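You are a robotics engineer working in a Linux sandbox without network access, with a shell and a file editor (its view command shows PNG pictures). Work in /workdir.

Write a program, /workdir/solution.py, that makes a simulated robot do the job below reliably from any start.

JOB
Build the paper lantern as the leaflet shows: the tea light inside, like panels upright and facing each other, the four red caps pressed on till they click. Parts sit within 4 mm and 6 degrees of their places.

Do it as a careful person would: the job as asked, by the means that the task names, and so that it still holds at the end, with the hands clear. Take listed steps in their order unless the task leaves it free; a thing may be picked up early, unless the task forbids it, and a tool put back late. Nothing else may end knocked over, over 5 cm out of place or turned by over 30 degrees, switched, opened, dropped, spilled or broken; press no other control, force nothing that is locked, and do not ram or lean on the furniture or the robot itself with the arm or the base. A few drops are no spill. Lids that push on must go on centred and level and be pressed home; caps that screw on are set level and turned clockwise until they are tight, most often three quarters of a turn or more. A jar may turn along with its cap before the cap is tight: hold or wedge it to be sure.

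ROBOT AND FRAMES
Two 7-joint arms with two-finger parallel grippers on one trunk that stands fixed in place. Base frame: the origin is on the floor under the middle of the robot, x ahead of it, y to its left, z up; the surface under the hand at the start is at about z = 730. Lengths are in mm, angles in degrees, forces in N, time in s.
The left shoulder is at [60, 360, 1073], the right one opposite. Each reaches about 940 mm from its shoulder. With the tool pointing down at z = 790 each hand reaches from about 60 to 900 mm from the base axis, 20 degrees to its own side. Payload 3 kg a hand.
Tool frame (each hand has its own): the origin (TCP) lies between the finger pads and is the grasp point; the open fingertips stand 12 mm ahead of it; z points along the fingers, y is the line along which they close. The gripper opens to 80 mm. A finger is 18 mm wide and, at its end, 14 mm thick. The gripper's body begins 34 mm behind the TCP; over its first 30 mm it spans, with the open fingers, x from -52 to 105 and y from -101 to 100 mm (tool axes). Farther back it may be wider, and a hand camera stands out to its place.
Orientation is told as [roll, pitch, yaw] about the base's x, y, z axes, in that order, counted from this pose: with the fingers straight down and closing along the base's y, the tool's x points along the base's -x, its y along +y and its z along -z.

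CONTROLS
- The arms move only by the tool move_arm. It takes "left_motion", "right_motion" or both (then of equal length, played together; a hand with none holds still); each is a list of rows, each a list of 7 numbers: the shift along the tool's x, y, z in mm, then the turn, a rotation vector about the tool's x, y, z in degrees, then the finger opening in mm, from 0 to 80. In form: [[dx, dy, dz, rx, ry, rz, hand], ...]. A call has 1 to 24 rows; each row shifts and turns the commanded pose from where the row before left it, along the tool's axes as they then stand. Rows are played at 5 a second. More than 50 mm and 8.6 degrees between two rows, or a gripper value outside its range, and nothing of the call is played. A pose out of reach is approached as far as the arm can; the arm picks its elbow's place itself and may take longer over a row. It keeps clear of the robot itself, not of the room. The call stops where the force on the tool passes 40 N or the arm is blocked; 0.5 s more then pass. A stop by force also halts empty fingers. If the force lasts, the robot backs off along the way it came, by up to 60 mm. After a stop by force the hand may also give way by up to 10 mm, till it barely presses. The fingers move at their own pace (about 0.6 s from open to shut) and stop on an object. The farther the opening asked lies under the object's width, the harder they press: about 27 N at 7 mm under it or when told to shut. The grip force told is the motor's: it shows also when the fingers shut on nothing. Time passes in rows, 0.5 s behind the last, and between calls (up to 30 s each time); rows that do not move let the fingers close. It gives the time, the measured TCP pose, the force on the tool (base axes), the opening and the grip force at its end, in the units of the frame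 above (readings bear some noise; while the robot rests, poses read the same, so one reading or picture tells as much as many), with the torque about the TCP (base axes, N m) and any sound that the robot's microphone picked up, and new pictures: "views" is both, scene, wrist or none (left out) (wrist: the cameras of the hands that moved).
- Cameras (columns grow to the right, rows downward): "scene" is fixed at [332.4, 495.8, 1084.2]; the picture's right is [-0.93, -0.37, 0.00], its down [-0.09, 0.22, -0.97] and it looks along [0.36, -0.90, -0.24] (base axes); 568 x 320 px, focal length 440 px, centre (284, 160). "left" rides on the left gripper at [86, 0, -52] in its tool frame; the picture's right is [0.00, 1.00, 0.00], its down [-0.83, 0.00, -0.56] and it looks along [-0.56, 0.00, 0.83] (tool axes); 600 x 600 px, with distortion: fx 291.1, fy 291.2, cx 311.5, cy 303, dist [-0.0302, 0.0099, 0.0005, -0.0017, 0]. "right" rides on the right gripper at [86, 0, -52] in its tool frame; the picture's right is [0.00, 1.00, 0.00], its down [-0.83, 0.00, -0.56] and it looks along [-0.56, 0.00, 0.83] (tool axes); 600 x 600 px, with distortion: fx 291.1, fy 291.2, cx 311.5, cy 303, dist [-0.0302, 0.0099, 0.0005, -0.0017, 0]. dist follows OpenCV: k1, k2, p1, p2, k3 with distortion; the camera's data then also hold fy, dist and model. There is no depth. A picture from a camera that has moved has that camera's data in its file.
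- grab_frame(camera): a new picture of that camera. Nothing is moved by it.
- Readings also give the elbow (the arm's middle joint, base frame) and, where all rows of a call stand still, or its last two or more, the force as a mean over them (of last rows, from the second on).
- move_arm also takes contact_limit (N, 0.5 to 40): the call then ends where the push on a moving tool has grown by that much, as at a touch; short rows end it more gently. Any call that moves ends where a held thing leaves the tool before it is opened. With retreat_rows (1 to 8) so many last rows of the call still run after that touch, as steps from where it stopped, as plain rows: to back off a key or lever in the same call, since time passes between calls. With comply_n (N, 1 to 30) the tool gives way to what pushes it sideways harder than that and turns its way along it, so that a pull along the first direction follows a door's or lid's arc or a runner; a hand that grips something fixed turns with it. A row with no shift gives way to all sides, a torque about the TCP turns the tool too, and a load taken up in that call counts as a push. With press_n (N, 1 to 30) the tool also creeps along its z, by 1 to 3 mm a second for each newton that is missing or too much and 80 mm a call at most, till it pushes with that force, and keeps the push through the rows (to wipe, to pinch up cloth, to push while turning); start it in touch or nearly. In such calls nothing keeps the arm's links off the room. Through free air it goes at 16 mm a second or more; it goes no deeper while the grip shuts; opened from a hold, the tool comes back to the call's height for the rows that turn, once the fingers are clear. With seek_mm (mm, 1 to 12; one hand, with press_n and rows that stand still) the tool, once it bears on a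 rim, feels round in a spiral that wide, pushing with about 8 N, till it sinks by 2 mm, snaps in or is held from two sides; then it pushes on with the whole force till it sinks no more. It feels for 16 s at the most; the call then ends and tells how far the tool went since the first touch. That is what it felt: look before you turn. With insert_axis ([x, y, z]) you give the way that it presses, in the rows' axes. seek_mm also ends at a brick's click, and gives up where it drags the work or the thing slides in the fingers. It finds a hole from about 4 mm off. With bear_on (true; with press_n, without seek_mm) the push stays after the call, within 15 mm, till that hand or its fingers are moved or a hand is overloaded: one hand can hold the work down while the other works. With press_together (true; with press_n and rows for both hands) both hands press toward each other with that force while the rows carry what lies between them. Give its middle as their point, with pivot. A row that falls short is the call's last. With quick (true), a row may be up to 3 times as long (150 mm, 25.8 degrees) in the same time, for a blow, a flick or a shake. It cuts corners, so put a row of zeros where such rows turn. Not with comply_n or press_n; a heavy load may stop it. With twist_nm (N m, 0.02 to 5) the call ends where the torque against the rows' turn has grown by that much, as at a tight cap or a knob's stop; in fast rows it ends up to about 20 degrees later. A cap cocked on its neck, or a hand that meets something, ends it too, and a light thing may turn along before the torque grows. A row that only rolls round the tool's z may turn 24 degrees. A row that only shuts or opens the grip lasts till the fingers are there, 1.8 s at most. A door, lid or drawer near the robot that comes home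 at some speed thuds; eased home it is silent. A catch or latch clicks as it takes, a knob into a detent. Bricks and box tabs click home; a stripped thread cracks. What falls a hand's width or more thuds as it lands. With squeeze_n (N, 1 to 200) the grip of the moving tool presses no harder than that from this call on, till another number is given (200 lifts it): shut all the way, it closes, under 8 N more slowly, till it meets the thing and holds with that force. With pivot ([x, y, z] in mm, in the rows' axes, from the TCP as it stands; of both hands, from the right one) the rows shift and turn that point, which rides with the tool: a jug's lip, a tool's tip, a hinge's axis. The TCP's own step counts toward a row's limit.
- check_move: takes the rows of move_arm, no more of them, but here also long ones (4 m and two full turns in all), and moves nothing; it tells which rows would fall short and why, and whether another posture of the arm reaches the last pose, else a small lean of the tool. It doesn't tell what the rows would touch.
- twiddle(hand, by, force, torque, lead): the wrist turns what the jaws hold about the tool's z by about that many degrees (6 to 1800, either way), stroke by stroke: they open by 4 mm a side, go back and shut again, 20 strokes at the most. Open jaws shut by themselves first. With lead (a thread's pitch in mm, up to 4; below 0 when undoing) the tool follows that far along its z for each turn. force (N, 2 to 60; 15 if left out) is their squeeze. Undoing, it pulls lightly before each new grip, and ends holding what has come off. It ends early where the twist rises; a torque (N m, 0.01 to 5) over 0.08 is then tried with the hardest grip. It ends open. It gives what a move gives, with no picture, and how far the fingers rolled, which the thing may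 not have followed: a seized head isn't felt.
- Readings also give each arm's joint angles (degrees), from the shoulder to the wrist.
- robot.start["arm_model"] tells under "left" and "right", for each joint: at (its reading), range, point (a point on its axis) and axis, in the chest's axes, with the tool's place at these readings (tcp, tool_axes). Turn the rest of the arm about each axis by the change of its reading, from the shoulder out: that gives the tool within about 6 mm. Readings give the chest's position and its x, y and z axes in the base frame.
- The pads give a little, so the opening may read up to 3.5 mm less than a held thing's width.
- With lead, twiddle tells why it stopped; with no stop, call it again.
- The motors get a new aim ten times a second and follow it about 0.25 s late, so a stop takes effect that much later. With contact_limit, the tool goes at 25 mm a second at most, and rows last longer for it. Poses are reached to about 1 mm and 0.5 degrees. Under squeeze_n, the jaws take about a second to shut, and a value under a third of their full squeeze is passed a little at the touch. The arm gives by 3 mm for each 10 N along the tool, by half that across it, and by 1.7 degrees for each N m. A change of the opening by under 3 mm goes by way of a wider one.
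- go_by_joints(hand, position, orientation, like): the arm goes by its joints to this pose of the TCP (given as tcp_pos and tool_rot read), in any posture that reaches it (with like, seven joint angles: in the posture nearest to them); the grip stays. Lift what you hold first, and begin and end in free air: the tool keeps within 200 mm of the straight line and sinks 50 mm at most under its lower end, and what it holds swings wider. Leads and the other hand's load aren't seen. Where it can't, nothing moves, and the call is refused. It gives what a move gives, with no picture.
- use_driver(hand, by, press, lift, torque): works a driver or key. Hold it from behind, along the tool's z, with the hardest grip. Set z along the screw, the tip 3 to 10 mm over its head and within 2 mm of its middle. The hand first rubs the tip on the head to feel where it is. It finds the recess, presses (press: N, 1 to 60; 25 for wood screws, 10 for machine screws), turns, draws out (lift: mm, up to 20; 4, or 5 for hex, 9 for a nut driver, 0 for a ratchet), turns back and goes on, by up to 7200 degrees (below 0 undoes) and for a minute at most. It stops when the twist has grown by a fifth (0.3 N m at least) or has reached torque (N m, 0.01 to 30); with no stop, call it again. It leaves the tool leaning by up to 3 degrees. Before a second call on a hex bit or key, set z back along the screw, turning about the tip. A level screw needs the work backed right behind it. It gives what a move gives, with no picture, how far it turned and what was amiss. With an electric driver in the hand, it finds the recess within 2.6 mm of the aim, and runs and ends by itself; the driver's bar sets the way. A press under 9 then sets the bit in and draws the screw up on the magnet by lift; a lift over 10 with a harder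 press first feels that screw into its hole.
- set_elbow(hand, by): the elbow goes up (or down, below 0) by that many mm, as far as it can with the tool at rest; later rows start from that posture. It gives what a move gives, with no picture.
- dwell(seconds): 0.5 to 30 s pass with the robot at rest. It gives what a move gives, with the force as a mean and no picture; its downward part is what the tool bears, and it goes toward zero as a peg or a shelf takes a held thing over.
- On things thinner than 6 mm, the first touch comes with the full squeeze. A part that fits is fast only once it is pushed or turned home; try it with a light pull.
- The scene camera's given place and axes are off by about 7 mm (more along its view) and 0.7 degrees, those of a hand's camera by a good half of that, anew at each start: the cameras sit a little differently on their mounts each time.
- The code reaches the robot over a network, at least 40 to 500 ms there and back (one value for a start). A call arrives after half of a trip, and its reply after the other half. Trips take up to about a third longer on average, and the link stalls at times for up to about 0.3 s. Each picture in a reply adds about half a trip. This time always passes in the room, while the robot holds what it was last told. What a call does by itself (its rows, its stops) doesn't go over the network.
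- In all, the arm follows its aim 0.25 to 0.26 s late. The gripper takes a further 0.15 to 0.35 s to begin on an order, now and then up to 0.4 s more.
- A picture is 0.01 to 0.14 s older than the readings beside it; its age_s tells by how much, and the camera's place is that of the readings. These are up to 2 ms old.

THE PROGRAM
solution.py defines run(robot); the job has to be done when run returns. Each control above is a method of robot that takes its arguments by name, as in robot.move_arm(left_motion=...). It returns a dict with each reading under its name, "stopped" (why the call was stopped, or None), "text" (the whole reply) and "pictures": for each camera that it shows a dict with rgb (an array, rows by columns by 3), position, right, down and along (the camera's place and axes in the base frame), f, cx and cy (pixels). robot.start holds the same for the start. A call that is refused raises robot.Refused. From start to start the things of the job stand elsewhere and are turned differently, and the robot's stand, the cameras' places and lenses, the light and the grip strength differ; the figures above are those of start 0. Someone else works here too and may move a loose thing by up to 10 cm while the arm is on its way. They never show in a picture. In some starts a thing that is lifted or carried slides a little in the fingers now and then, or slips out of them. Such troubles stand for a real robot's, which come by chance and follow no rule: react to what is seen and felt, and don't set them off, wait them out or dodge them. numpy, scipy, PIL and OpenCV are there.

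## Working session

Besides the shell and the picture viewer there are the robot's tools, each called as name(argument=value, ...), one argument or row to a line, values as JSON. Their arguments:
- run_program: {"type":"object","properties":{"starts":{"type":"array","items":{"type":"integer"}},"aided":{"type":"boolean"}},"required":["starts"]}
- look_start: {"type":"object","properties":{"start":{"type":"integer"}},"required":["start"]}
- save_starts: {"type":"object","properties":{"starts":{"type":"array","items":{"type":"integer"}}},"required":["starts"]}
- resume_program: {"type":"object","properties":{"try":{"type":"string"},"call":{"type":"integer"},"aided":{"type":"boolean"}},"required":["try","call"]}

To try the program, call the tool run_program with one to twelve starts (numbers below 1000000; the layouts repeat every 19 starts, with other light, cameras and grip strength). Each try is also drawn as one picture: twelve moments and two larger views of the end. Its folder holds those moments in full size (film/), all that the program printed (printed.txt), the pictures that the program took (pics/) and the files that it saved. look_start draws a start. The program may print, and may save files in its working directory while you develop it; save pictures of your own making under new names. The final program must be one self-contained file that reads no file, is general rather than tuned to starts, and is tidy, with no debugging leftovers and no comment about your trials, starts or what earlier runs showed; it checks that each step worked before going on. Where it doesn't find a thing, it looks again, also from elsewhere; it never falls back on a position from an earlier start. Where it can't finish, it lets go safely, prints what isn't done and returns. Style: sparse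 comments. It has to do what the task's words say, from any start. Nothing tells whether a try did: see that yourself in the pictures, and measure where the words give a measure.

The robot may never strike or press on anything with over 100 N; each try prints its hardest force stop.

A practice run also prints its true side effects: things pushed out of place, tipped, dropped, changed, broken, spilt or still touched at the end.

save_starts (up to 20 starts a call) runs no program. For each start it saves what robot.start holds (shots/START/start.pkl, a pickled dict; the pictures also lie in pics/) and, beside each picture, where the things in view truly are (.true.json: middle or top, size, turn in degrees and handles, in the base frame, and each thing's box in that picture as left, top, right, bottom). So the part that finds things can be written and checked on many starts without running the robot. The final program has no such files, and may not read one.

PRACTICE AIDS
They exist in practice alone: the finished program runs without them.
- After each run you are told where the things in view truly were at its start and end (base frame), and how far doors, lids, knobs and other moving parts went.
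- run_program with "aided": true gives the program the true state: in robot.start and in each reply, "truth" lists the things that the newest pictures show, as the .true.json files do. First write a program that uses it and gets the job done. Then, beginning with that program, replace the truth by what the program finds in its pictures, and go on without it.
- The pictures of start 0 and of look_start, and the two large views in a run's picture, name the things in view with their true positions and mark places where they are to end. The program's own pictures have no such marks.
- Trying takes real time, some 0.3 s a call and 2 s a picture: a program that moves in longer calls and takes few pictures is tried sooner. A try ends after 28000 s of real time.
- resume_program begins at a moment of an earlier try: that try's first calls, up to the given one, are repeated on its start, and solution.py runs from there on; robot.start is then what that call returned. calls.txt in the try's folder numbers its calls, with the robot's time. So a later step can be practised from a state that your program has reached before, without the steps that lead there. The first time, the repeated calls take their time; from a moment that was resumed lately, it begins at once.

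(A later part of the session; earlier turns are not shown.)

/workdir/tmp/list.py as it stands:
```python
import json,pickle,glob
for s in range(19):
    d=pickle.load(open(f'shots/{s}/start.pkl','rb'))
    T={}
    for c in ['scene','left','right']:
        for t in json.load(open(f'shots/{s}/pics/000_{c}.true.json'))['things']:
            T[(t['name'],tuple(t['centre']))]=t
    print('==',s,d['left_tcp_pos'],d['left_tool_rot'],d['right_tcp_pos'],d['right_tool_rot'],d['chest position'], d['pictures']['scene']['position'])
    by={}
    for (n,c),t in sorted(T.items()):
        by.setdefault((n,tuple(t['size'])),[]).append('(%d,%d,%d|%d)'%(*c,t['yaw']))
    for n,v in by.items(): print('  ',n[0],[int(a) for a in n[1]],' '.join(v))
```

```bash
cd /workdir && cat src/b_models.py src/c_vision.py tmp/dev.py
```

```text
# ---------------------------------------------------------------- the parts

class Shape:
    """Points on a part's edges, each with its direction and the two faces that meet there."""

    def __init__(self, solids, middle):
        self.solids, self.middle = solids, np.array(middle, float)
        self.screens = []
        self.rows = []

    def edge(self, a, b, n1, n2, pace=4.0, drawn=False):
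        """A drawn edge shows whenever a face of it does, any other only as an outline."""
        a, b = np.array(a, float), np.array(b, float)
        count = max(1, int(round(norm(b - a) / pace)))
        for s in (np.arange(count) + 0.5) / count:
            self.rows.append([*(a + s * (b - a)), *unit(b - a), *unit(n1), *unit(n2), drawn])

    def square(self, a, b, n1, n2, pace=4.0, drawn=False, turns=(0, 90, 180, 270), centre=(0, 0, 0)):
        for angle in turns:
            R = rz(angle)[:3, :3]
            self.edge(R @ a + centre, R @ b + centre, R @ n1, R @ n2, pace, drawn)

    def lathe(self, profile, pace, drawn=(), facets=32):
        """A round body from (radius, height) pairs, bottom to top."""
        def point(i, angle):
            return (profile[i][0] * math.cos(angle), profile[i][0] * math.sin(angle), profile[i][1])

        def normal(i, angle):
            if i < 0 or i >= len(profile) - 1:
                return UP if i >= 0 else -UP
            dr, dz = np.subtract(profile[i + 1], profile[i])
            return (dz * math.cos(angle), dz * math.sin(angle), -dr)

        half = math.pi / facets
        for a, i in itertools.product(np.arange(facets) * 2 * half, range(len(profile))):
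            self.edge(point(i, a - half), point(i, a + half), normal(i - 1, a), normal(i, a), pace, i in drawn)
            if i < len(profile) - 1:
                self.edge(point(i, a), point(i + 1, a), normal(i, a - half), normal(i, a + half), pace)

    def done(self):
        rows = np.array(self.rows)
        self.points, self.along, self.n1, self.n2 = (rows[:, i:i + 3] for i in (0, 3, 6, 9))
        self.drawn = rows[:, 12] > 0
        self.skin = skin(self.solids, 8.0)
        return self


def make_base():
    w = BASE_HALF
    s = Shape([box((-w, w), (-w, w), (-BASE_HEIGHT, 0)), box((-24, 24), (-24, 24), (0, 7))], (0, 0, 0))
    s.square((w, 3 - w, 0), (w, w - 3, 0), (1, 0, 0), UP, 7.0)
    for sx, sy in CORNERS:
        s.square((6.15, -4.5, 0), (6.15, 4.5, 0), UP, UP, 2.0, True, centre=(sx * PITCH, sy * PITCH, 0))
    return s.done()


def make_post():
    top = POST_BODY
    s = Shape([box((-10, 10), (-10, 10), (0, top)), box((-3, 3), (-3, 3), (top, top + PIN)),
               box((-5.6, 5.6), (-5.6, 5.6), (-TENON, 0))], (0, 0, 55))
    s.screens = s.solids[:1]
    X = (1, 0, 0)
    s.square((10, 10, 2), (10, 10, top - 2), X, (0, 1, 0), 7.0)
    s.square((5.6, 5.6, 4 - TENON), (5.6, 5.6, -2), X, (0, 1, 0), 3.0)
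    for side in (-1, 1):
        s.square((10, 2.6 * side, 3), (10, 2.6 * side, top - 8), X, X, 12.0, True)
        s.square((10, 5.4 * side, top), (10, 9.4 * side, top), X, UP, 1.0, True)
        s.square((10, 3.4 * side, 0), (10, 9.2 * side, 0), X, -UP, 0.8)
    s.lathe([(3, top + 3), (3, top + PIN - 4), (1, top + PIN)], 1.2, facets=16)
    return s.done()


def make_panel():
    w, h = PANEL_HALF, PANEL_HEIGHT
    s = Shape([box((-w, w), (-2, 2), (0, h))], (0, 0, h / 2))
    X, Y = np.eye(3)[:2]
    for side in (-1, 1):
        both = dict(turns=(0, 180))
        s.square((w, 2 * side, 2), (w, 2 * side, h - 2), X, side * Y, 5.0, **both)
        s.square((2 - w, 2, h * (side > 0)), (w - 2, 2, h * (side > 0)), Y, side * UP, 5.0, **both)
        s.square((w, -1.2, h * (side > 0)), (w, 1.2, h * (side > 0)), X, side * UP, 0.4, **both)
    return s.done()


def make_frame():
    w, i, h = FRAME_HALF, FRAME_INNER, FRAME_THICK
    bars = [box((i, w), (-w, w), (0, h), rz(a)) for a in (0, 90, 180, 270)]
    s = Shape(bars, (0, 0, h / 2))
    s.screens = bars
    for z, face in ((0, -UP), (h, UP)):
        s.square((w, 3 - w, z), (w, w - 3, z), (1, 0, 0), face, 7.0)
        s.square((i, 3 - i, z), (i, i - 3, z), (-1, 0, 0), face, 7.0)
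    for sx, sy in CORNERS:
        s.square((3.8, -0.5, h), (3.8, 0.5, h), UP, UP, 1.0, True, range(0, 360, 30), (sx * PITCH, sy * PITCH, 0))
    return s.done()


def make_light():
    s = Shape([box((-18, 18), (-18, 18), (0, 18)), box((-4, 4), (-4, 4), (18, 36))], (0, 0, 9))
    s.screens = [box((-17, 17), (-7, 7), (0, 18), rz(a)) for a in (0, 45, 90, 135)]
    s.lathe([(19, 0), (19, 16.5), (17.7, 18)], 2.5)
    s.lathe([(2.2, 19.5), (3.9, 23), (4.2, 26), (3.2, 31), (0.8, 35.7)], 2.5, facets=12)
    return s.done()


def make_cap():
    s = Shape([box((-9, 9), (-9, 9), (0, 18))], (0, 0, 9))
    s.lathe([(9, 0), (9, 12), (8.2, 15), (6, 17), (2.5, 18)], 1.5)
    return s.done()


SHAPES = dict(base=make_base(), post=make_post(), panel=make_panel(), frame=make_frame(),
              light=make_light(), cap=make_cap())


# ---------------------------------------------------------------- vision

def camera_pose(picture):
    u, _, v = np.linalg.svd(np.array([picture["right"], picture["down"], picture["along"]], float).T)
    T = at(*picture["position"])
    T[:3, :3] = u @ v
    return T


def sample(image, uv):
    flat = uv.reshape(-1, 2).astype(np.float32)
    count = len(flat)
    flat = np.pad(flat, ((0, -count % 1024), (0, 0))).reshape(-1, 1024, 2)
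    out = cv2.remap(image, flat, None, cv2.INTER_LINEAR, borderMode=cv2.BORDER_CONSTANT)
    return out.reshape(-1, *image.shape[2:])[:count].reshape(*uv.shape[:-1], *image.shape[2:])


class View:
    """A picture, its camera's pose and the solids that block its sight."""

    def __init__(self, picture, offset, blocks):
        self.rgb = np.ascontiguousarray(picture["rgb"][..., :3], np.float32)
        self.told = camera_pose(picture)
        self.eye = self.told @ offset
        self.focal = np.array([picture["f"], picture.get("fy", picture["f"])], float)
        self.centre = np.array([picture["cx"], picture["cy"]], float)
        self.dist = np.array(picture.get("dist", np.zeros(5)), float)
        self.blocks = blocks
        self.tensors = {}

    def within(self, frame, blocks=()):
        """The same picture told in another frame, with more things in the way."""
        other = copy.copy(self)
        other.eye = inv(frame) @ self.eye
        other.blocks = moved(inv(frame), self.blocks + list(blocks))
        return other

    def project(self, points):
        q = (points - self.eye[:3, 3]) @ self.eye[:3, :3]
        depth = np.maximum(q[..., 2], 1e-3)
        x, y = np.clip(q[..., 0] / depth, -1.9, 1.9), np.clip(q[..., 1] / depth, -1.9, 1.9)
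        k1, k2, p1, p2, k3 = self.dist
        r2 = x * x + y * y
        g = 1 + r2 * (k1 + r2 * (k2 + r2 * k3))
        bent = np.stack([x * g + 2 * p1 * x * y + p2 * (r2 + 2 * x * x),
                         y * g + 2 * p2 * x * y + p1 * (r2 + 2 * y * y)], -1)
        return bent * self.focal + self.centre

    def rays(self, uv):
        K = np.array([[self.focal[0], 0, self.centre[0]], [0, self.focal[1], self.centre[1]], [0, 0, 1]])
        flat = cv2.undistortPoints(np.array(uv, float).reshape(-1, 1, 2), K, self.dist).reshape(-1, 2)
        return unit(np.c_[flat, np.ones(len(flat))] @ self.eye[:3, :3].T)

    def on_level(self, uv, z):
        d = self.rays(uv)
        return self.eye[:3, 3] + d * ((z - self.eye[2, 3]) / np.minimum(d[:, 2], -1e-3))[:, None]

    def sees(self, points, grow=0.7, short=2.5):
        uv = self.project(points)
        inside = (uv > 4).all(1) & (uv < np.array(self.rgb.shape[1::-1]) - 5).all(1)
        ahead = (points - self.eye[:3, 3]) @ self.eye[:3, 2] > 15
        return inside & ahead & ~hidden(self.eye[:3, 3], points, self.blocks, grow, short)

    def tensor(self, blur):
        """Squared colour gradients relative to the brightness, as xx, xy, yy."""
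        if blur not in self.tensors:
            soft = cv2.GaussianBlur(self.rgb, (0, 0), 0.8)
            level = soft.mean(2, keepdims=True) + 40
            gx, gy = (cv2.Sobel(soft, -1, a, 1 - a) / (8 * level) for a in (1, 0))
            J = np.dstack([(gx * gx).sum(2), (gx * gy).sum(2), (gy * gy).sum(2)])
            J /= (J[..., :1] + J[..., 2:]) + 0.04 ** 2
            self.tensors[blur] = cv2.GaussianBlur(J, (0, 0), blur)
        return self.tensors[blur]


def outline(shape, T, view):
    """Indices of the edge points that show in the view."""
    eye = carry(inv(T), view.eye[:3, 3])
    to_eye = unit(eye - shape.points)
    a, b = (to_eye * shape.n1).sum(1), (to_eye * shape.n2).sum(1)
    index = np.flatnonzero((a * b < 0) | (shape.drawn & (np.minimum(a, b) > 0.12)))
    points = shape.points[index]
    return index[view.sees(carry(T, points)) & ~hidden(eye, points, shape.screens, -0.2, 0.5)]


def normals(view, points, along):
    uv = view.project(points)
    t = unit(view.project(points + 0.2 * along) - uv)
    return uv, np.stack([t[..., 1], -t[..., 0]], -1)


def match(shape, T, view, reach):
    """For each shown edge point, the nearest strong picture edge across it."""
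    index = outline(shape, T, view)
    if not len(index):
        return index, np.zeros((0, 2)), np.zeros((0, 2)), 0
    uv, n = normals(view, carry(T, shape.points[index]), shape.along[index] @ T[:3, :3].T)
    s = span(reach + 3, 0.5)
    line = uv[:, None] + n[:, None] * s[:, None]
    t = n[:, None, ::-1] * (1, -1)
    colour = sum(sample(view.rgb, line + k * t) for k in (-0.8, 0, 0.8)) / 3
    slope = np.linalg.norm(gaussian_filter1d(colour, 1.3, axis=1, order=1), axis=2) * 2
    left, mid, right = slope[:, 4:-6], slope[:, 5:-5], slope[:, 6:-4]
    strength = mid / (colour.mean(2)[:, 5:-5] + 40)
    peak = (mid >= left) & (mid > right) & (strength > 0.025)
    worth = peak * np.sqrt(strength) * np.exp(-0.5 * (s[5:-5] / reach) ** 2)
    pick = np.arange(len(uv)), worth.argmax(1)
    shift = s[5:-5][pick[1]] + 0.25 * (left - right)[pick] / np.minimum((left - 2 * mid + right)[pick], -1e-6)
    found = worth[pick] > 0
    return index[found], (uv + n * shift[:, None])[found], n[found], len(index)


def misfit(shape, T, view, matches):
    index, uv, n, _ = matches
    return ((view.project(carry(T, shape.points[index])) - uv) * n).sum(1)


def agreement(shape, T, views):
    """The share of the shown edge points that lie on a picture edge, and their number."""
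    hits = shown = 0
    for view in views:
        matches = match(shape, T, view, 1.5)
        hits += np.exp(-0.5 * (misfit(shape, T, view, matches) / 0.8) ** 2).sum()
        shown += matches[3]
    return hits / max(shown, 25), shown


def refine(shape, T, views, pivot, spread, reaches=(3.5, 2.5, 1.5, 1.5)):
    """Fits the pose by steps in the pivot's axes, each held back by its spread (0 locks it)."""
    spread = np.array(spread, float)
    free = np.flatnonzero(spread)
    rest = inv(pivot) @ T
    x = np.zeros(6)
    for reach in reaches:
        matched = [match(shape, pivot @ step(x) @ rest, view, reach) for view in views]

        def errors(x):
            T = pivot @ step(x) @ rest
            return np.concatenate([misfit(shape, T, v, m) for v, m in zip(views, matched)])

        for _ in range(3):
            r = errors(x)
            J = np.stack([(errors(x + 0.01 * np.eye(6)[i]) - r) / 0.01 for i in free], 1)
            w = 1 / (1 + (r / (0.35 * reach)) ** 2) ** 2
            prior = 1 / spread[free] ** 2
            x[free] -= np.linalg.solve(J.T @ (J * w[:, None]) + np.diag(prior), J.T @ (w * r) + prior * x[free])
    return pivot @ step(x) @ rest


def scores(shape, T, views, poses, blur):
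    """How well picture edges run along the outline at each pose near T."""
    total, count = np.zeros(len(poses)), 0
    for view in views:
        index = outline(shape, T, view)
        index = index[::1 + len(index) // 130]
        if not len(index):
            continue
        count += len(index)
        for i in range(0, len(poses), 1500):
            R = poses[i:i + 1500, :3, :3].transpose(0, 2, 1)
            uv, n = normals(view, shape.points[index] @ R + poses[i:i + 1500, None, :3, 3], shape.along[index] @ R)
            J = sample(view.tensor(blur), uv)
            across = J[..., 0] * n[..., 0] ** 2 + 2 * J[..., 1] * n[..., 0] * n[..., 1] + J[..., 2] * n[..., 1] ** 2
            total[i:i + 1500] += (2 * across - J[..., 0] - J[..., 2]).sum(1)
    return total / max(count, 25)


def locate(shape, T, views, pivot, grid, spread, tries=5):
    """Searches a grid of steps {axis: values} round T, then fits. Gives pose and agreement."""
    steps = np.zeros((int(np.prod([len(v) for v in grid.values()])), 6))
    steps[:, list(grid)] = list(itertools.product(*grid.values()))
    moves = np.tile(np.eye(4), (len(steps), 1, 1))
    moves[:, :3, :3] = Rotation.from_rotvec(steps[:, 3:], degrees=True).as_matrix()
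    moves[:, :3, 3] = steps[:, :3]
    poses = pivot @ moves @ inv(pivot) @ T
    pace = np.ones(6)
    for axis, values in grid.items():
        pace[axis] = values[1] - values[0] if len(values) > 1 else 1
    pixels = max(v.focal[0] / norm(carry(T, shape.middle) - v.eye[:3, 3]) for v in views) * pace[min(grid)]
    score = scores(shape, T, views, poses, float(np.clip(round(pixels * 0.8) / 2, 0.5, 3)))
    best = (T, 0.0)
    for _ in range(tries):
        i = score.argmax()
        if score[i] <= 0:
            break
        score[(np.abs(steps - steps[i]) <= 2.1 * pace).all(1)] = -1
        fitted = refine(shape, poses[i], views, pivot @ at(*steps[i, :3]), spread)
        quality = agreement(shape, fitted, views)[0]
        if quality > best[1]:
            best = (fitted, quality)
    return best
import sys,glob,pickle,json,time
src=''.join(open(f).read() for f in sorted(glob.glob('/workdir/src/[a-y]_*.py')))
exec(compile(src,'sol','exec'),globals())
np.set_printoptions(precision=2,suppress=True,linewidth=160)
MOUNT={}
def toolpose(st,h):
    T=at(*st[h+'_tcp_pos']); T[:3,:3]=Rotation.from_euler('xyz',st[h+'_tool_rot'],degrees=True).as_matrix()@np.diag([-1.,1,-1]); return T
def oldview(f,off=np.eye(4),blocks=()):
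    d=pickle.load(open(f,'rb')); h,p=list(d['pictures'].items())[0]
    if 'state' in d:
        tool=toolpose(d['state'],h); gap=d['state'][h+'_finger_gap']
    else:
        tool=camera_pose(p)@inv(at(86.9,0,-52.1)@ry(-34.2)@rz(90)); gap=80
    v=View(p,off,moved(tool,finger_boxes(gap)+PALM)+list(blocks)); v.tool=tool; v.truth=d.get('truth'); return v
def draw(view,items,half=None,sc=2,label='',size=None):
    im=view.rgb[:,:,::-1].astype(np.uint8); UV=[]
    for sh,T in items:
        UV.append(view.project(carry(T,sh.points[outline(sh,T,view)])))
    A=np.vstack(UV) if sum(map(len,UV)) else np.array([[0,0],[599,599]])
    c=(A.min(0)+A.max(0))/2
    if half is None: half=(A.max(0)-A.min(0)).max()/2+15
    if size: sc=size/(2*half)
    n=size or int(2*half*sc)
    M=np.array([[-sc,0,n/2+sc*c[0]],[0,-sc,n/2+sc*c[1]]])
    im=cv2.warpAffine(im,M,(n,n),flags=cv2.INTER_CUBIC); im=(255*(im/255.)**.75).astype(np.uint8)
    for uv in UV:
        for q in uv@M[:,:2].T+M[:,2]: cv2.circle(im,(int(q[0]*16),int(q[1]*16)),14,(0,255,0),-1,cv2.LINE_AA,4)
    cv2.putText(im,label,(3,14),0,.45,(0,255,255),1)
    return im
def sheet(ims,cols,out='/workdir/tmp/a.png'):
    H=max(i.shape[0] for i in ims);W=max(i.shape[1] for i in ims)
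    ims=[np.pad(i,((0,H-i.shape[0]),(0,W-i.shape[1]),(0,0))) for i in ims]
    while len(ims)%cols: ims.append(ims[0]*0)
    cv2.imwrite(out,np.vstack([np.hstack(ims[i:i+cols]) for i in range(0,len(ims),cols)]))
def six(T): return np.r_[T[:3,3],turn_of(T)]
```

```bash
cd /workdir && cat solution.py tmp/lib1.py tmp/cal1.py tmp/t1.py tmp/mont.py; python3 tmp/list.py; nproc; free -g
```

```text
import numpy as np, pickle, math
from scipy.spatial.transform import Rotation as Rot
R0=np.diag([-1.,1.,-1.])
def rpy(r,p,y): return Rot.from_euler('xyz',[r,p,y],degrees=True).as_matrix()@R0
def ori(yaw,tilt=0): return rpy(0,0,yaw)@Rot.from_euler('y',tilt,degrees=True).as_matrix()
class B:
    def __init__(s,robot):
        s.r=robot; s.last=robot.start; s.n=0
        s.g={h:min(80,s.last[h+'_finger_gap']) for h in('left','right')}
        s.cmd={h:s.pose(h) for h in s.g}
    def pose(s,h):
        return np.array(s.last[h+'_tcp_pos']),rpy(*s.last[h+'_tool_rot'])
    def rows(s,h,p,R,g,step=40,ang=8):
        p0,Ra=s.cmd[h]; p=np.array(p,float)
        rv=Rot.from_matrix(Ra.T@R).as_rotvec(degrees=True)
        n=max(1,int(math.ceil(max(np.linalg.norm(p-p0)/step,np.linalg.norm(rv)/ang))))
        out=[];Rc=Ra
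        for i in range(n):
            out.append([*(Rc.T@((p-p0)/n)),*(rv/n),g]); Rc=Rc@Rot.from_rotvec(rv/n,degrees=True).as_matrix()
        return [[float(v) for v in r] for r in out]
    def go(s,h,p=None,R=None,g=None,step=40,hold=1,tag='',**kw):
        if g is not None: s.g[h]=g
        if p is None: p=s.cmd[h][0]
        if R is None: R=s.cmd[h][1]
        rows=s.rows(h,p,R,s.g[h],step)+[[0,0,0,0,0,0,s.g[h]]]*hold
        while rows:
            s.last=s.r.move_arm(**{h+'_motion':rows[:24]},**kw); rows=rows[24:]; s.n+=1
            if s.last['stopped']: break
        L=s.last
        s.cmd[h]=s.pose(h) if L['stopped'] or 'press_n' in kw else (np.array(p,float),R)
        er=Rot.from_matrix(s.pose(h)[1]@R.T).as_rotvec(degrees=True)
        extra={k:v for k,v in L.items() if k not in('text','truth','pictures','stopped','t') and not k.startswith(('left','right','chest'))}
        print(s.n,tag,h[0],L['t'],np.round(p,1),'err',np.round(s.pose(h)[0]-p,1),er.round(1),'F',L[h+'_wrist_force'],'gap',L[h+'_finger_gap'],L['stopped'] or '',extra or '')
        return L
    def snap(s,h,name):
        d=s.r.grab_frame(camera=h); s.n+=1
        d['state']={k:v for k,v in s.last.items() if k not in('pictures',)}
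        pickle.dump(d,open(name+'.pkl','wb'))
        return d
V=lambda *a:np.array(a,float)
def fine(b,h,p,R,tol=0.25,n=6,gain=1.0):
    errs=[]
    for i in range(n):
        e=p-b.pose(h)[0]; errs.append(round(float(np.linalg.norm(e)),1))
        if np.linalg.norm(e)<tol: break
        row=[*map(float,b.cmd[h][1].T@e*gain),0,0,0,b.g[h]]
        b.last=b.r.move_arm(**{h+'_motion':[row]}); b.cmd[h]=(b.cmd[h][0]+e*gain,b.cmd[h][1])
    return errs
def noise(robot,b):
    h='right'; rng=np.random.default_rng(0)
    modes={'1x4':([[0,0,4,0,0,0,80]],{}),'4x1':([[0,0,1,0,0,0,80]]*4,{}),'cl1x4':([[0,0,4,0,0,0,80]],dict(contact_limit=5)),
      'comply':([[0,0,2,0,0,0,80]]*2,dict(comply_n=2)),'1x2':([[0,0,2,0,0,0,80]],{}),'1x15':([[0,0,15,0,0,0,80]],{}),'press':([[0,0,0,0,0,0,80]],dict(press_n=1))}
    for rep in range(6):
        for k,(rows,kw) in modes.items():
            if k=='press' and rep>1: continue
            p=V(720,-200,950)+rng.uniform(-40,40,3)
            b.cmd[h]=b.pose(h); b.go(h,p,ori(0)); er=fine(b,h,p,ori(0),0.35,gain=1 if rep%2 else .7)
            p0=b.pose(h)[0]; t=b.last['t']; b.last=robot.move_arm(right_motion=rows,**kw); d=b.pose(h)[0]-p0; t=b.last['t']-t
            b.last=robot.dwell(seconds=0.5)
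            print('N',k,rep,er,d.round(1),(b.pose(h)[0]-p0).round(1),round(t,1))
def hull(robot,b):
    h='right'
    b.go(h,[450,-600,900],ori(0),g=20)
    for tilt in [0,-15,-25,-35,-45,25,35,45,55,65,75]:
        R=ori(90,tilt)
        b.go(h,[470,-620,850],R); b.go(h,[470,-620,790 if abs(tilt)<40 else 815],R)
        b.go(h,[470,-620,725],R,step=3,contact_limit=3)
        print('H',tilt,R[:,2].round(2),b.pose(h)[0],b.last[h+'_wrist_force'],b.last[h+'_wrist_torque'],b.last['stopped'])
        b.go(h,[470,-620,850],R)
    b.go(h,[470,-100,1000],ori(0))
    b.go('left',[470,300,950],ori(-90,0)); b.go('left',[470,220,1000],ori(-90,-50)); b.snap('left','h0')
    b.go('left',[470,220,1000],ori(-90,50)) if 0 else None
    b.go(h,[470,-50,1000],ori(0)); b.snap('left','h1')
    b.go(h,[470,-50,1000],ori(90)); b.snap('left','h2')
    b.go(h,[470,-50,1000],ori(-90)); b.snap('left','h3')
def survey(robot,b):
    h='right'
    b.go('left',[450,330,1080],ori(0))
    b.go(h,[560,-230,1080],rpy(0,12,0)); d=b.snap(h,'s0')
    O=[t for t in d['truth'] if t['name']=='lantern base'][0]['centre']; O=V(O[0],O[1],765.4)
    for k,(p,r) in enumerate([((-10,-10,170),(0,10,0)),((0,-20,160),(0,0,90)),((0,0,170),(0,0,-80)),((-50,-30,90),(0,-5,0))]):
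        if k==3: b.go(h,O+V(-50,-30,170),rpy(*r))
        b.go(h,O+p,rpy(*r),hold=2); b.snap(h,'c%d'%k)
    b.go(h,O+V(-50,-30,220),ori(0))
    b.go(h,O+V(-90,150,215),ori(0)); b.snap(h,'r0')
    b.go(h,O+V(-60,180,215),ori(90)); b.snap(h,'r1')
    b.go(h,O+V(-50,-250,150),ori(0)); b.snap(h,'f0')
    b.go(h,[430,-420,1050],ori(0))
    b.go('left',O+V(-130,220,215),ori(-45),hold=2); b.snap('left','l0')
    b.go('left',O+V(-150,110,200),ori(-20),hold=2); b.snap('left','l1')
def run(robot):
    b=B(robot)
    survey(robot,b)
    x=robot.start['right_tcp_pos'][0]
    b.go('left',[450,330,1080],ori(0))
    if abs(x-573.4)<1: noise(robot,b)
    if abs(x-553.5)<1: hull(robot,b)
import numpy as np, pickle, math
from scipy.spatial.transform import Rotation as Rot
R0=np.diag([-1.,1.,-1.])
def rpy(r,p,y): return Rot.from_euler('xyz',[r,p,y],degrees=True).as_matrix()@R0
def ori(yaw,tilt=0): return rpy(0,0,yaw)@Rot.from_euler('y',tilt,degrees=True).as_matrix()
class B:
    def __init__(s,robot):
        s.r=robot; s.last=robot.start; s.n=0
        s.g={h:min(80,s.last[h+'_finger_gap']) for h in('left','right')}
        s.cmd={h:s.pose(h) for h in s.g}
    def pose(s,h):
        return np.array(s.last[h+'_tcp_pos']),rpy(*s.last[h+'_tool_rot'])
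    def rows(s,h,p,R,g,step=40,ang=8):
        p0,Ra=s.cmd[h]; p=np.array(p,float)
        rv=Rot.from_matrix(Ra.T@R).as_rotvec(degrees=True)
        n=max(1,int(math.ceil(max(np.linalg.norm(p-p0)/step,np.linalg.norm(rv)/ang))))
        out=[];Rc=Ra
        for i in range(n):
            out.append([*(Rc.T@((p-p0)/n)),*(rv/n),g]); Rc=Rc@Rot.from_rotvec(rv/n,degrees=True).as_matrix()
        return [[float(v) for v in r] for r in out]
    def go(s,h,p=None,R=None,g=None,step=40,hold=1,tag='',**kw):
        if g is not None: s.g[h]=g
        if p is None: p=s.cmd[h][0]
        if R is None: R=s.cmd[h][1]
        rows=s.rows(h,p,R,s.g[h],step)+[[0,0,0,0,0,0,s.g[h]]]*hold
        while rows:
            s.last=s.r.move_arm(**{h+'_motion':rows[:24]},**kw); rows=rows[24:]; s.n+=1
            if s.last['stopped']: break
        L=s.last
        s.cmd[h]=s.pose(h) if L['stopped'] or 'press_n' in kw else (np.array(p,float),R)
        er=Rot.from_matrix(s.pose(h)[1]@R.T).as_rotvec(degrees=True)
        extra={k:v for k,v in L.items() if k not in('text','truth','pictures','stopped','t') and not k.startswith(('left','right','chest'))}
        print(s.n,tag,h[0],L['t'],np.round(p,1),'err',np.round(s.pose(h)[0]-p,1),er.round(1),'F',L[h+'_wrist_force'],'gap',L[h+'_finger_gap'],L['stopped'] or '',extra or '')
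        return L
    def snap(s,h,name):
        d=s.r.grab_frame(camera=h); s.n+=1
        d['state']={k:v for k,v in s.last.items() if k not in('pictures',)}
        pickle.dump(d,open(name+'.pkl','wb'))
        return d
import sys; sys.path.insert(0,'tmp')
from geo import *
fs=['runs/002_start1/%s.pkl'%n for n in['over1','base1','base2']]+['runs/003_start1/cal%d.pkl'%k for k in range(6)]
ps=[load(f) for f in fs]
def model(x):
    bx,by,bz,yaw,pitch,hw,W=x[6:13]
    segs=[]
    for sx in(-1,1):
        for sy in(-1,1):
            for d in[(1,0),(0,1),(-1,0),(0,-1)]:
                d=np.array(d);t=np.array([-d[1],d[0]])
                for s in(-.6,-.3,0,.3,.6): segs.append([*(np.array([sx,sy])*pitch+d*hw+t*s*hw),*d,0])
    for d in[(1,0),(0,1),(-1,0),(0,-1)]:
        d=np.array(d);t=np.array([-d[1],d[0]])
        for s in np.linspace(-.9,.9,15): segs.append([*(d*W+t*s*W),*d,1])
    S=np.array(segs);R=Rot.from_euler('z',yaw,degrees=True).as_matrix()
    P=np.c_[S[:,:2],np.zeros(len(S))]@R.T+[bx,by,bz]; N=np.c_[S[:,2:4],np.zeros(len(S))]@R.T
    return P,N,S[:,4]
x=np.array([0,0,0,0,0,0,705,-180,767,0,52,6,72,0,0.])
def pr(p,x,P): return proj(p,x[:6],P)
for it,rad in enumerate([12,8,5,3,2,2,2]):
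    obs=[]
    P,N,K=model(x)
    for p in ps:
        uv=pr(p,x,P); T=np.cross(N,[0,0,1]); t=pr(p,x,P+T*.5)-uv; n=np.c_[t[:,1],-t[:,0]]; n/=np.linalg.norm(n,axis=1)[:,None]
        n*=np.sign(((pr(p,x,P+N*.5)-uv)*n).sum(1))[:,None]
        s=np.arange(-rad-1,rad+1.01,.25)
        q=uv[:,None]+n[:,None]*s[None,:,None]
        rgb=p['rgb'].astype(float)
        g=map_coordinates(rgb[...,0],[q[...,1],q[...,0]],order=1); g2=map_coordinates(rgb[...,2]-rgb[...,0],[q[...,1],q[...,0]],order=1)
        g=np.where(K[:,None]==0,g,g2)
        from scipy.ndimage import gaussian_filter1d
        d=gaussian_filter1d(g,3,axis=1,order=1)[:,4:-4]*4; i=d.argmax(1); v=d.max(1)
        c,_=cam(p,x[:6]); back=((P-c)*N).sum(1)>0
        ok=(v>6)&(i>0)&(i<d.shape[1]-1)&(uv[:,1]<530)&(uv.min(1)>5)&(uv[:,0]<595)&((K==0)|back)
        i=np.clip(i,1,d.shape[1]-2);r=np.arange(len(i)); sub=.5*(d[r,i-1]-d[r,i+1])/(d[r,i-1]-2*d[r,i]+d[r,i+1]-1e-9)
        e=uv+n*(s[4:-4][i]+sub*.25)[:,None]
        obs.append((ok,e,n))
    def res(x,split=False):
        P,N,K=model(x)
        r=[((pr(p,x,P)-e)*n).sum(1)[ok] for p,(ok,e,n) in zip(ps,obs)]
        if split: return r
        return np.r_[np.concatenate(r),x[13:]*1e-3,(x[10:13]-[52,6,72])*(30 if it<3 else 0)]
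    o=least_squares(res,x,loss='soft_l1' if it<3 else 'cauchy',f_scale=.5);x=o.x
    print(it,x.round(2),[ (len(r),round(float(np.median(abs(r))),2)) for r in res(x,True)])
np.save('tmp/off1.npy',x[:6])
ims=[ticks(ortho(p,x[:6],x[6:9],[0,-1,0],[-1,0,0],(-80,80),(-80,80),.3),(-80,80),(-80,80),.3,20) for p in ps[2:8]]
cv2.imwrite('tmp/a.png',np.vstack([np.hstack(ims[:3]),np.hstack(ims[3:])]))
exec(open('/workdir/tmp/dev.py').read())
off=step(np.load('tmp/off1.npy')); R='runs/004_start1/'
ims=[]
def inhand(name,kind,G,grid,spread=(8,.5,8,.7,8,1.5)):
    v=oldview(R+name+'.pkl',off); v=v.within(v.tool); t=time.time()
    T,q=locate(SHAPES[kind],G,[v],np.eye(4),grid,spread)
    print(name,six(T@inv(G)),round(q,2),round(time.time()-t,2)); return v,T
g={0:span(10,1),2:span(10,1),4:span(10,1)}
for k in range(4):
    for j in (1,2,3):
        v,T=inhand(f'post{k}_{j}','post',at(0,0,98)@ry(180),g)
        if k==0 and j>1: ims.append(draw(v,[(SHAPES['post'],T)],size=600))
for k in range(4):
    for j in (1,2,3):
        v,T=inhand(f'pan{k}_{j}','panel',at(0,0,99)@ry(180),g)
        if k==0 and j==3: ims.append(draw(v,[(SHAPES['panel'],T)],size=600))
for j in (1,2,3):
    v,T=inhand(f'tea{j}','light',at(0,0,12)@ry(180),{0:span(10,1),2:span(10,1),4:span(12,4)},(8,.5,8,.7,8,0))
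    if j==2: ims.append(draw(v,[(SHAPES['light'],T)],size=600))
for j in (1,2,3):
    v,T=inhand(f'cap2_{j}','cap',at(0,0,14)@ry(180),{0:span(10,1),2:span(10,1),4:span(12,4)},(8,.5,8,.7,8,0))
    if j<3: ims.append(draw(v,[(SHAPES['cap'],T)],size=600))
sheet(ims,3)
import sys,cv2,numpy as np,pickle
# usage: mont.py out cols scale rot files...
out,cols,sc,rot=sys.argv[1],int(sys.argv[2]),float(sys.argv[3]),int(sys.argv[4])
ims=[]
for f in sys.argv[5:]:
    crop=None
    if '@' in f: f,c=f.split('@'); crop=[int(v) for v in c.split(',')]
    if f.endswith('.pkl'):
        d=pickle.load(open(f,'rb')); im=list(d['pictures'].values())[0]['rgb'][:,:,::-1].copy()
    else: im=cv2.imread(f)
    if crop: im=im[crop[1]:crop[3],crop[0]:crop[2]]
    if rot: im=im[::-1,::-1]
    im=cv2.resize(np.ascontiguousarray(im),None,fx=sc,fy=sc,interpolation=cv2.INTER_CUBIC if sc>1 else cv2.INTER_AREA)
    cv2.putText(im,f.split('/')[-1],(3,14),0,0.45,(0,255,0),1)
    ims.append(im)
H=max(i.shape[0] for i in ims);W=max(i.shape[1] for i in ims)
ims=[np.pad(i,((0,H-i.shape[0]),(0,W-i.shape[1]),(0,0))) for i in ims]
while len(ims)%cols: ims.append(ims[0]*0)
cv2.imwrite(out,np.vstack([np.hstack(ims[i:i+cols]) for i in range(0,len(ims),cols)]))
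== 0 [624.3, -22.7, 1004.7] [0.0, 0.0, 0.0] [461.5, -475.3, 1013.2] [0.0, 0.0, 0.0] [-0.0, -0.1, 1073.1] [ 332.4  495.8 1084.2]
   battery tea light [38, 38, 36] (579,-303,757|91)
   blue wave paper panel [94, 4, 109] (689,-15,793|-90) (805,-15,793|-90)
   lantern base [144, 144, 33] (754,-280,755|-90)
   lantern board [710, 535, 29] (822,-280,744|-90)
   lantern post [20, 20, 147] (646,-135,813|-90) (698,-135,813|-90) (750,-135,813|-90) (802,-135,813|-90)
   lantern top frame [132, 132, 8] (725,-540,755|-90)
   red blossom paper panel [94, 4, 109] (631,-15,793|-90) (747,-15,793|-90)
   red lantern cap [18, 18, 18] (620,-544,748|-69) (717,-178,748|-175) (758,-441,748|86) (817,-530,748|94)
== 1 [517.9, 118.2, 1068.8] [0.0, 0.0, 0.0] [395.7, -356.9, 1021.4] [0.0, 0.0, 0.0] [0.0, 0.0, 1073.0] [ 420.6 -136.2 1755. ]
   battery tea light [38, 38, 36] (518,-354,757|106)
   blue wave paper panel [94, 4, 109] (639,85,793|-90) (755,85,793|-90)
   lantern base [144, 144, 33] (705,-180,755|-90)
   lantern post [20, 20, 147] (597,-35,813|-90) (649,-35,813|-90) (701,-35,813|-90) (753,-35,813|-90)
   lantern top frame [132, 132, 8] (675,-440,755|-90)
   red blossom paper panel [94, 4, 109] (581,85,793|-90) (697,85,793|-90)
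   red lantern cap [18, 18, 18] (443,-156,739|17) (577,-223,748|44) (594,-349,748|144) (597,-168,748|-22)
== 2 [613.2, 152.2, 1052.8] [0.0, 0.0, 0.0] [573.4, -376.5, 1056.0] [0.0, 0.0, 0.0] [-0.1, 0.1, 1073.0] [ 407.8   19.5 1744.6]
   battery tea light [38, 38, 36] (516,-330,757|-146)
   blue wave paper panel [94, 4, 109] (639,85,793|-90) (755,85,793|-90)
   lantern base [144, 144, 33] (705,-180,755|-90)
   lantern board [710, 535, 29] (772,-180,744|-90)
   lantern post [20, 20, 147] (597,-35,813|-90) (649,-35,813|-90) (701,-35,813|-90) (753,-35,813|-90)
   lantern top frame [132, 132, 8] (675,-440,755|-90)
   red blossom paper panel [94, 4, 109] (581,85,793|-90) (697,85,793|-90)
   red lantern cap [18, 18, 18] (555,-125,748|-119) (607,-76,748|-144) (631,-319,748|74) (746,-82,748|-113)
== 3 [528.8, 121.5, 992.6] [0.0, 0.0, 0.0] [553.5, -298.5, 1008.9] [0.0, 0.0, 0.0] [0.1, 0.3, 1072.8] [ 427.5 -221.  1745.7]
   battery tea light [38, 38, 36] (593,-40,757|-176)
   blue wave paper panel [94, 4, 109] (689,85,793|-90) (805,85,793|-90)
   lantern base [144, 144, 33] (754,-180,755|-90)
   lantern board [710, 535, 29] (822,-180,744|-90)
   lantern post [20, 20, 147] (646,-35,813|-90) (698,-35,813|-90) (750,-35,813|-90) (802,-35,813|-90)
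   lantern top frame [132, 132, 8] (725,-440,755|-90)
   red blossom paper panel [94, 4, 109] (631,85,793|-90) (747,85,793|-90)
   red lantern cap [18, 18, 18] (570,4,748|-85) (761,-317,748|37) (827,-81,748|34) (856,-294,748|124)
== 4 [568.6, -26.3, 1023.9] [0.0, 0.0, 0.0] [507.5, -450.9, 1006.7] [0.0, 0.0, 0.1] [-0.1, 0.0, 1073.0] [ 400.8 -113.6 1717.3]
   battery tea light [38, 38, 36] (571,-456,757|-20)
   blue wave paper panel [94, 4, 109] (639,-15,793|-90) (755,-15,793|-90)
   lantern base [144, 144, 33] (705,-280,755|-90)
   lantern board [710, 535, 29] (772,-280,744|-90)
   lantern post [20, 20, 147] (597,-135,813|-90) (649,-135,813|-90) (701,-135,813|-90) (753,-135,813|-90)
   lantern top frame [132, 132, 8] (675,-540,755|-90)
   red blossom paper panel [94, 4, 109] (581,-15,793|-90) (697,-15,793|-90)
   red lantern cap [18, 18, 18] (476,-340,739|25) (668,-447,748|67) (771,-92,748|95) (810,-133,748|-63)
== 5 [478.9, 78.0, 1049.2] [0.0, 0.0, 0.0] [428.3, -348.5, 989.5] [0.0, 0.0, 0.0] [0.0, 0.1, 1073.0] [ 464.9 -815.1 1507.3]
   battery tea light [38, 38, 36] (603,-179,757|-76)
   blue wave paper panel [94, 4, 109] (689,35,793|-90) (805,35,793|-90)
   lantern base [144, 144, 33] (755,-230,755|-90)
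   lantern post [20, 20, 147] (647,-85,813|-90) (699,-85,813|-90) (751,-85,813|-90) (803,-85,813|-90)
   lantern top frame [132, 132, 8] (725,-490,755|-90)
   red blossom paper panel [94, 4, 109] (631,35,793|-90) (747,35,793|-90)
   red lantern cap [18, 18, 18] (497,-196,739|95) (656,-309,748|146) (728,-134,748|16) (745,-372,748|-115)
== 6 [684.8, 116.8, 990.4] [0.0, 0.0, 0.0] [577.0, -392.6, 1077.1] [0.0, 0.0, 0.0] [-0.0, -0.1, 1073.1] [ 103.1 -795.8 1335.4]
   battery tea light [38, 38, 36] (517,126,757|-123)
   blue wave paper panel [94, 4, 109] (639,85,793|-90) (755,85,793|-90)
   lantern base [144, 144, 33] (705,-180,755|-90)
   lantern board [710, 535, 29] (772,-180,744|-90)
   lantern post [20, 20, 147] (597,-35,813|-90) (649,-35,813|-90) (701,-35,813|-90) (753,-35,813|-90)
   lantern top frame [132, 132, 8] (675,-440,755|-90)
   red blossom paper panel [94, 4, 109] (581,85,793|-90) (697,85,793|-90)
   red lantern cap [18, 18, 18] (460,-162,739|4) (537,-166,748|25) (548,-433,748|103) (652,-287,748|-80)
== 7 [519.4, -3.0, 1091.4] [0.0, 0.0, 0.0] [434.1, -530.5, 1050.0] [0.0, 0.0, 0.0] [-0.0, -0.0, 1073.2] [ 377.8 -954.2 1384.5]
   battery tea light [38, 38, 36] (562,-527,757|-31)
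   blue wave paper panel [94, 4, 109] (639,-15,793|-90) (755,-15,793|-90)
   lantern post [20, 20, 147] (597,-135,813|-90) (649,-135,813|-90) (701,-135,813|-90) (753,-135,813|-90)
   lantern top frame [132, 132, 8] (675,-540,755|-90)
   red blossom paper panel [94, 4, 109] (581,-15,793|-90) (697,-15,793|-90)
   red lantern cap [18, 18, 18] (444,-159,739|-77) (513,-196,748|-158) (561,-184,748|131) (601,-221,748|121)
== 8 [667.7, 42.0, 986.7] [0.0, 0.0, 0.0] [436.6, -383.3, 1052.0] [0.0, 0.0, 0.0] [-0.1, -0.1, 1072.9] [ 230.4 -865.1 1238.1]
   battery tea light [38, 38, 36] (746,-371,757|-124)
   blue wave paper panel [94, 4, 109] (689,35,793|-90) (805,35,793|-90)
   lantern base [144, 144, 33] (755,-230,755|-90)
   lantern board [710, 535, 29] (822,-230,744|-90)
   lantern post [20, 20, 147] (647,-85,813|-90) (699,-85,813|-90) (751,-85,813|-90) (803,-85,813|-90)
   lantern top frame [132, 132, 8] (725,-490,755|-90)
   red blossom paper panel [94, 4, 109] (631,35,793|-90) (747,35,793|-90)
   red lantern cap [18, 18, 18] (576,-314,748|168) (605,-431,748|86) (848,-341,748|94) (867,-288,748|53)
== 9 [407.0, 596.0, 997.8] [0.0, 0.0, 0.0] [576.4, -379.6, 1079.6] [0.0, 0.0, 0.0] [-0.0, 0.1, 1073.1] [ -19.7 -656.1 1446.2]
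   battery tea light [38, 38, 36] (517,128,757|31)
   blue wave paper panel [94, 4, 109] (639,85,793|-90) (755,85,793|-90)
   lantern base [144, 144, 33] (705,-180,755|-90)
   lantern board [710, 535, 29] (772,-180,744|-90)
   lantern post [20, 20, 147] (597,-35,813|-90) (649,-35,813|-90) (701,-35,813|-90) (753,-35,813|-90)
   lantern top frame [132, 132, 8] (675,-440,755|-90)
   red blossom paper panel [94, 4, 109] (581,85,793|-90) (697,85,793|-90)
   red lantern cap [18, 18, 18] (477,-105,739|0) (507,-145,748|-143) (556,-22,748|-106) (574,-230,748|14)
== 10 [603.8, 170.1, 1077.5] [0.0, 0.0, 0.0] [427.7, -336.6, 983.7] [0.0, 0.0, 0.0] [0.1, -0.2, 1072.8] [ 405.5 -139.9 1775.2]
   battery tea light [38, 38, 36] (492,-13,753|-41)
   blue wave paper panel [94, 4, 109] (639,85,793|-90) (755,85,793|-90)
   lantern base [144, 144, 33] (705,-180,755|-90)
   lantern post [20, 20, 147] (597,-35,813|-90) (649,-35,813|-90) (701,-35,813|-90) (753,-35,813|-90)
   lantern top frame [132, 132, 8] (675,-440,755|-90)
   red blossom paper panel [94, 4, 109] (581,85,793|-90) (697,85,793|-90)
   red lantern cap [18, 18, 18] (469,-125,739|47) (536,-163,748|-40) (584,-357,748|-60) (761,-291,748|157)
== 11 [516.7, 100.7, 1062.3] [0.0, 0.0, 0.0] [426.8, -360.9, 1048.1] [0.0, 0.0, 0.0] [0.1, 0.1, 1073.1] [ 400.7 -786.7 1485.1]
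   battery tea light [38, 38, 36] (560,-235,757|31)
   blue wave paper panel [94, 4, 109] (639,85,793|-90) (755,85,793|-90)
   lantern base [144, 144, 33] (705,-180,755|-90)
   lantern post [20, 20, 147] (597,-35,813|-90) (649,-35,813|-90) (701,-35,813|-90) (753,-35,813|-90)
   lantern top frame [132, 132, 8] (675,-440,755|-90)
   red blossom paper panel [94, 4, 109] (581,85,793|-90) (697,85,793|-90)
   red lantern cap [18, 18, 18] (538,-375,748|-145) (584,-480,748|26) (596,-164,748|-32) (768,-360,748|-125)
== 12 [584.1, 128.9, 1079.9] [0.0, 0.0, 0.0] [526.6, -332.0, 1030.1] [0.0, 0.0, 0.0] [-0.1, 0.0, 1073.1] [ 477.9 -805.7 1566. ]
   battery tea light [38, 38, 36] (537,-39,752|-2)
   blue wave paper panel [94, 4, 109] (689,35,793|-90) (805,35,793|-90)
   lantern base [144, 144, 33] (754,-230,755|-90)
   lantern board [710, 535, 29] (822,-230,744|-90)
   lantern post [20, 20, 147] (646,-85,813|-90) (698,-85,813|-90) (750,-85,813|-90) (802,-85,813|-90)
   lantern top frame [132, 132, 8] (725,-490,755|-90)
   red blossom paper panel [94, 4, 109] (631,35,793|-90) (747,35,793|-90)
   red lantern cap [18, 18, 18] (583,-392,748|33) (619,-419,748|175) (815,-530,748|102) (850,-353,748|-46)
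== 13 [688.9, 119.1, 1089.3] [0.0, 0.0, 0.0] [434.5, -321.0, 1080.0] [0.0, 0.0, 0.0] [-0.0, -0.1, 1072.9] [ 336.5 -146.9 1761.2]
   battery tea light [38, 38, 36] (513,114,757|-114)
   blue wave paper panel [94, 4, 109] (639,85,793|-90) (755,85,793|-90)
   lantern base [144, 144, 33] (705,-180,755|-90)
   lantern post [20, 20, 147] (597,-35,813|-90) (649,-35,813|-90) (701,-35,813|-90) (753,-35,813|-90)
   lantern top frame [132, 132, 8] (675,-440,755|-90)
   red blossom paper panel [94, 4, 109] (581,85,793|-90) (697,85,793|-90)
   red lantern cap [18, 18, 18] (445,-197,739|168) (514,-269,748|152) (519,-184,748|44) (638,-283,748|121)
== 14 [529.2, 130.4, 1008.1] [0.0, 0.0, 0.0] [560.4, -375.9, 1015.7] [0.0, 0.0, 0.0] [0.1, 0.1, 1072.8] [ 184.5  935.  1303.3]
   battery tea light [38, 38, 36] (411,-31,748|-77)
   blue wave paper panel [94, 4, 109] (639,85,793|-90) (755,85,793|-90)
   lantern base [144, 144, 33] (705,-180,755|-90)
   lantern board [710, 535, 29] (772,-180,744|-90)
   lantern post [20, 20, 147] (597,-35,813|-90) (649,-35,813|-90) (701,-35,813|-90) (753,-35,813|-90)
   lantern top frame [132, 132, 8] (675,-440,755|-90)
   red blossom paper panel [94, 4, 109] (581,85,793|-90) (697,85,793|-90)
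   red lantern cap [18, 18, 18] (519,-126,748|-81) (552,-96,748|172) (590,-118,748|17) (715,-346,748|156)
== 15 [520.8, 98.2, 1005.0] [0.0, 0.0, 0.1] [459.3, -372.4, 1088.1] [0.0, 0.0, 0.0] [-0.0, 0.1, 1073.0] [ 310.1 -813.1 1342.3]
   battery tea light [38, 38, 36] (687,-324,757|60)
   blue wave paper panel [94, 4, 109] (639,85,793|-90) (755,85,793|-90)
   lantern base [144, 144, 33] (705,-180,755|-90)
   lantern post [20, 20, 147] (597,-35,813|-90) (649,-35,813|-90) (701,-35,813|-90) (753,-35,813|-90)
   lantern top frame [132, 132, 8] (675,-440,755|-90)
   red blossom paper panel [94, 4, 109] (581,85,793|-90) (697,85,793|-90)
   red lantern cap [18, 18, 18] (582,-109,748|-177) (596,-265,748|-179) (788,-441,748|10) (815,-126,748|23)
== 16 [625.5, -2.8, 1020.3] [0.0, 0.0, 0.0] [406.7, -414.4, 983.2] [0.0, 0.0, 0.1] [-0.0, -0.1, 1073.0] [ 365.6 -760.9 1602. ]
   battery tea light [38, 38, 36] (520,-352,757|-7)
   blue wave paper panel [94, 4, 109] (639,-15,793|-90) (755,-15,793|-90)
   lantern base [144, 144, 33] (705,-280,755|-90)
   lantern board [710, 535, 29] (772,-280,744|-90)
   lantern post [20, 20, 147] (597,-135,813|-90) (649,-135,813|-90) (701,-135,813|-90) (753,-135,813|-90)
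   lantern top frame [132, 132, 8] (675,-540,755|-90)
   red blossom paper panel [94, 4, 109] (581,-15,793|-90) (697,-15,793|-90)
   red lantern cap [18, 18, 18] (518,-437,748|136) (577,-532,748|-90) (673,-183,748|154) (751,-449,748|-46)
== 17 [623.7, 113.9, 991.2] [0.0, 0.0, 0.0] [528.4, -346.8, 1015.8] [0.0, 0.0, 0.0] [0.0, 0.0, 1072.8] [ 453.  -114.6 1714. ]
   battery tea light [38, 38, 36] (790,-379,757|-106)
   blue wave paper panel [94, 4, 109] (639,85,793|-90) (755,85,793|-90)
   lantern base [144, 144, 33] (705,-180,755|-90)
   lantern board [710, 535, 29] (772,-180,744|-90)
   lantern post [20, 20, 147] (597,-35,813|-90) (649,-35,813|-90) (701,-35,813|-90) (753,-35,813|-90)
   lantern top frame [132, 132, 8] (675,-440,755|-90)
   red blossom paper panel [94, 4, 109] (581,85,793|-90) (697,85,793|-90)
   red lantern cap [18, 18, 18] (445,-222,739|-134) (491,-153,739|-92) (569,-87,748|48) (796,-68,748|-33)
== 18 [429.5, 559.1, 1015.8] [0.0, 0.0, 0.0] [484.3, -336.9, 1043.7] [0.0, 0.0, 0.0] [0.1, -0.1, 1072.9] [ 386.5 -797.2 1530.6]
   battery tea light [38, 38, 36] (515,-187,748|-18)
   blue wave paper panel [94, 4, 109] (689,85,793|-90) (805,85,793|-90)
   lantern base [144, 144, 33] (754,-180,755|-90)
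   lantern post [20, 20, 147] (646,-35,813|-90) (698,-35,813|-90) (750,-35,813|-90) (802,-35,813|-90)
   lantern top frame [132, 132, 8] (725,-440,755|-90)
   red blossom paper panel [94, 4, 109] (631,85,793|-90) (747,85,793|-90)
   red lantern cap [18, 18, 18] (585,-309,748|22) (655,-289,748|45) (668,-80,748|-109) (809,-73,748|-10)
2
               total        used        free      shared  buff/cache   available
Mem:               3           0           3           0           0           3
Swap:              0           0           0
```

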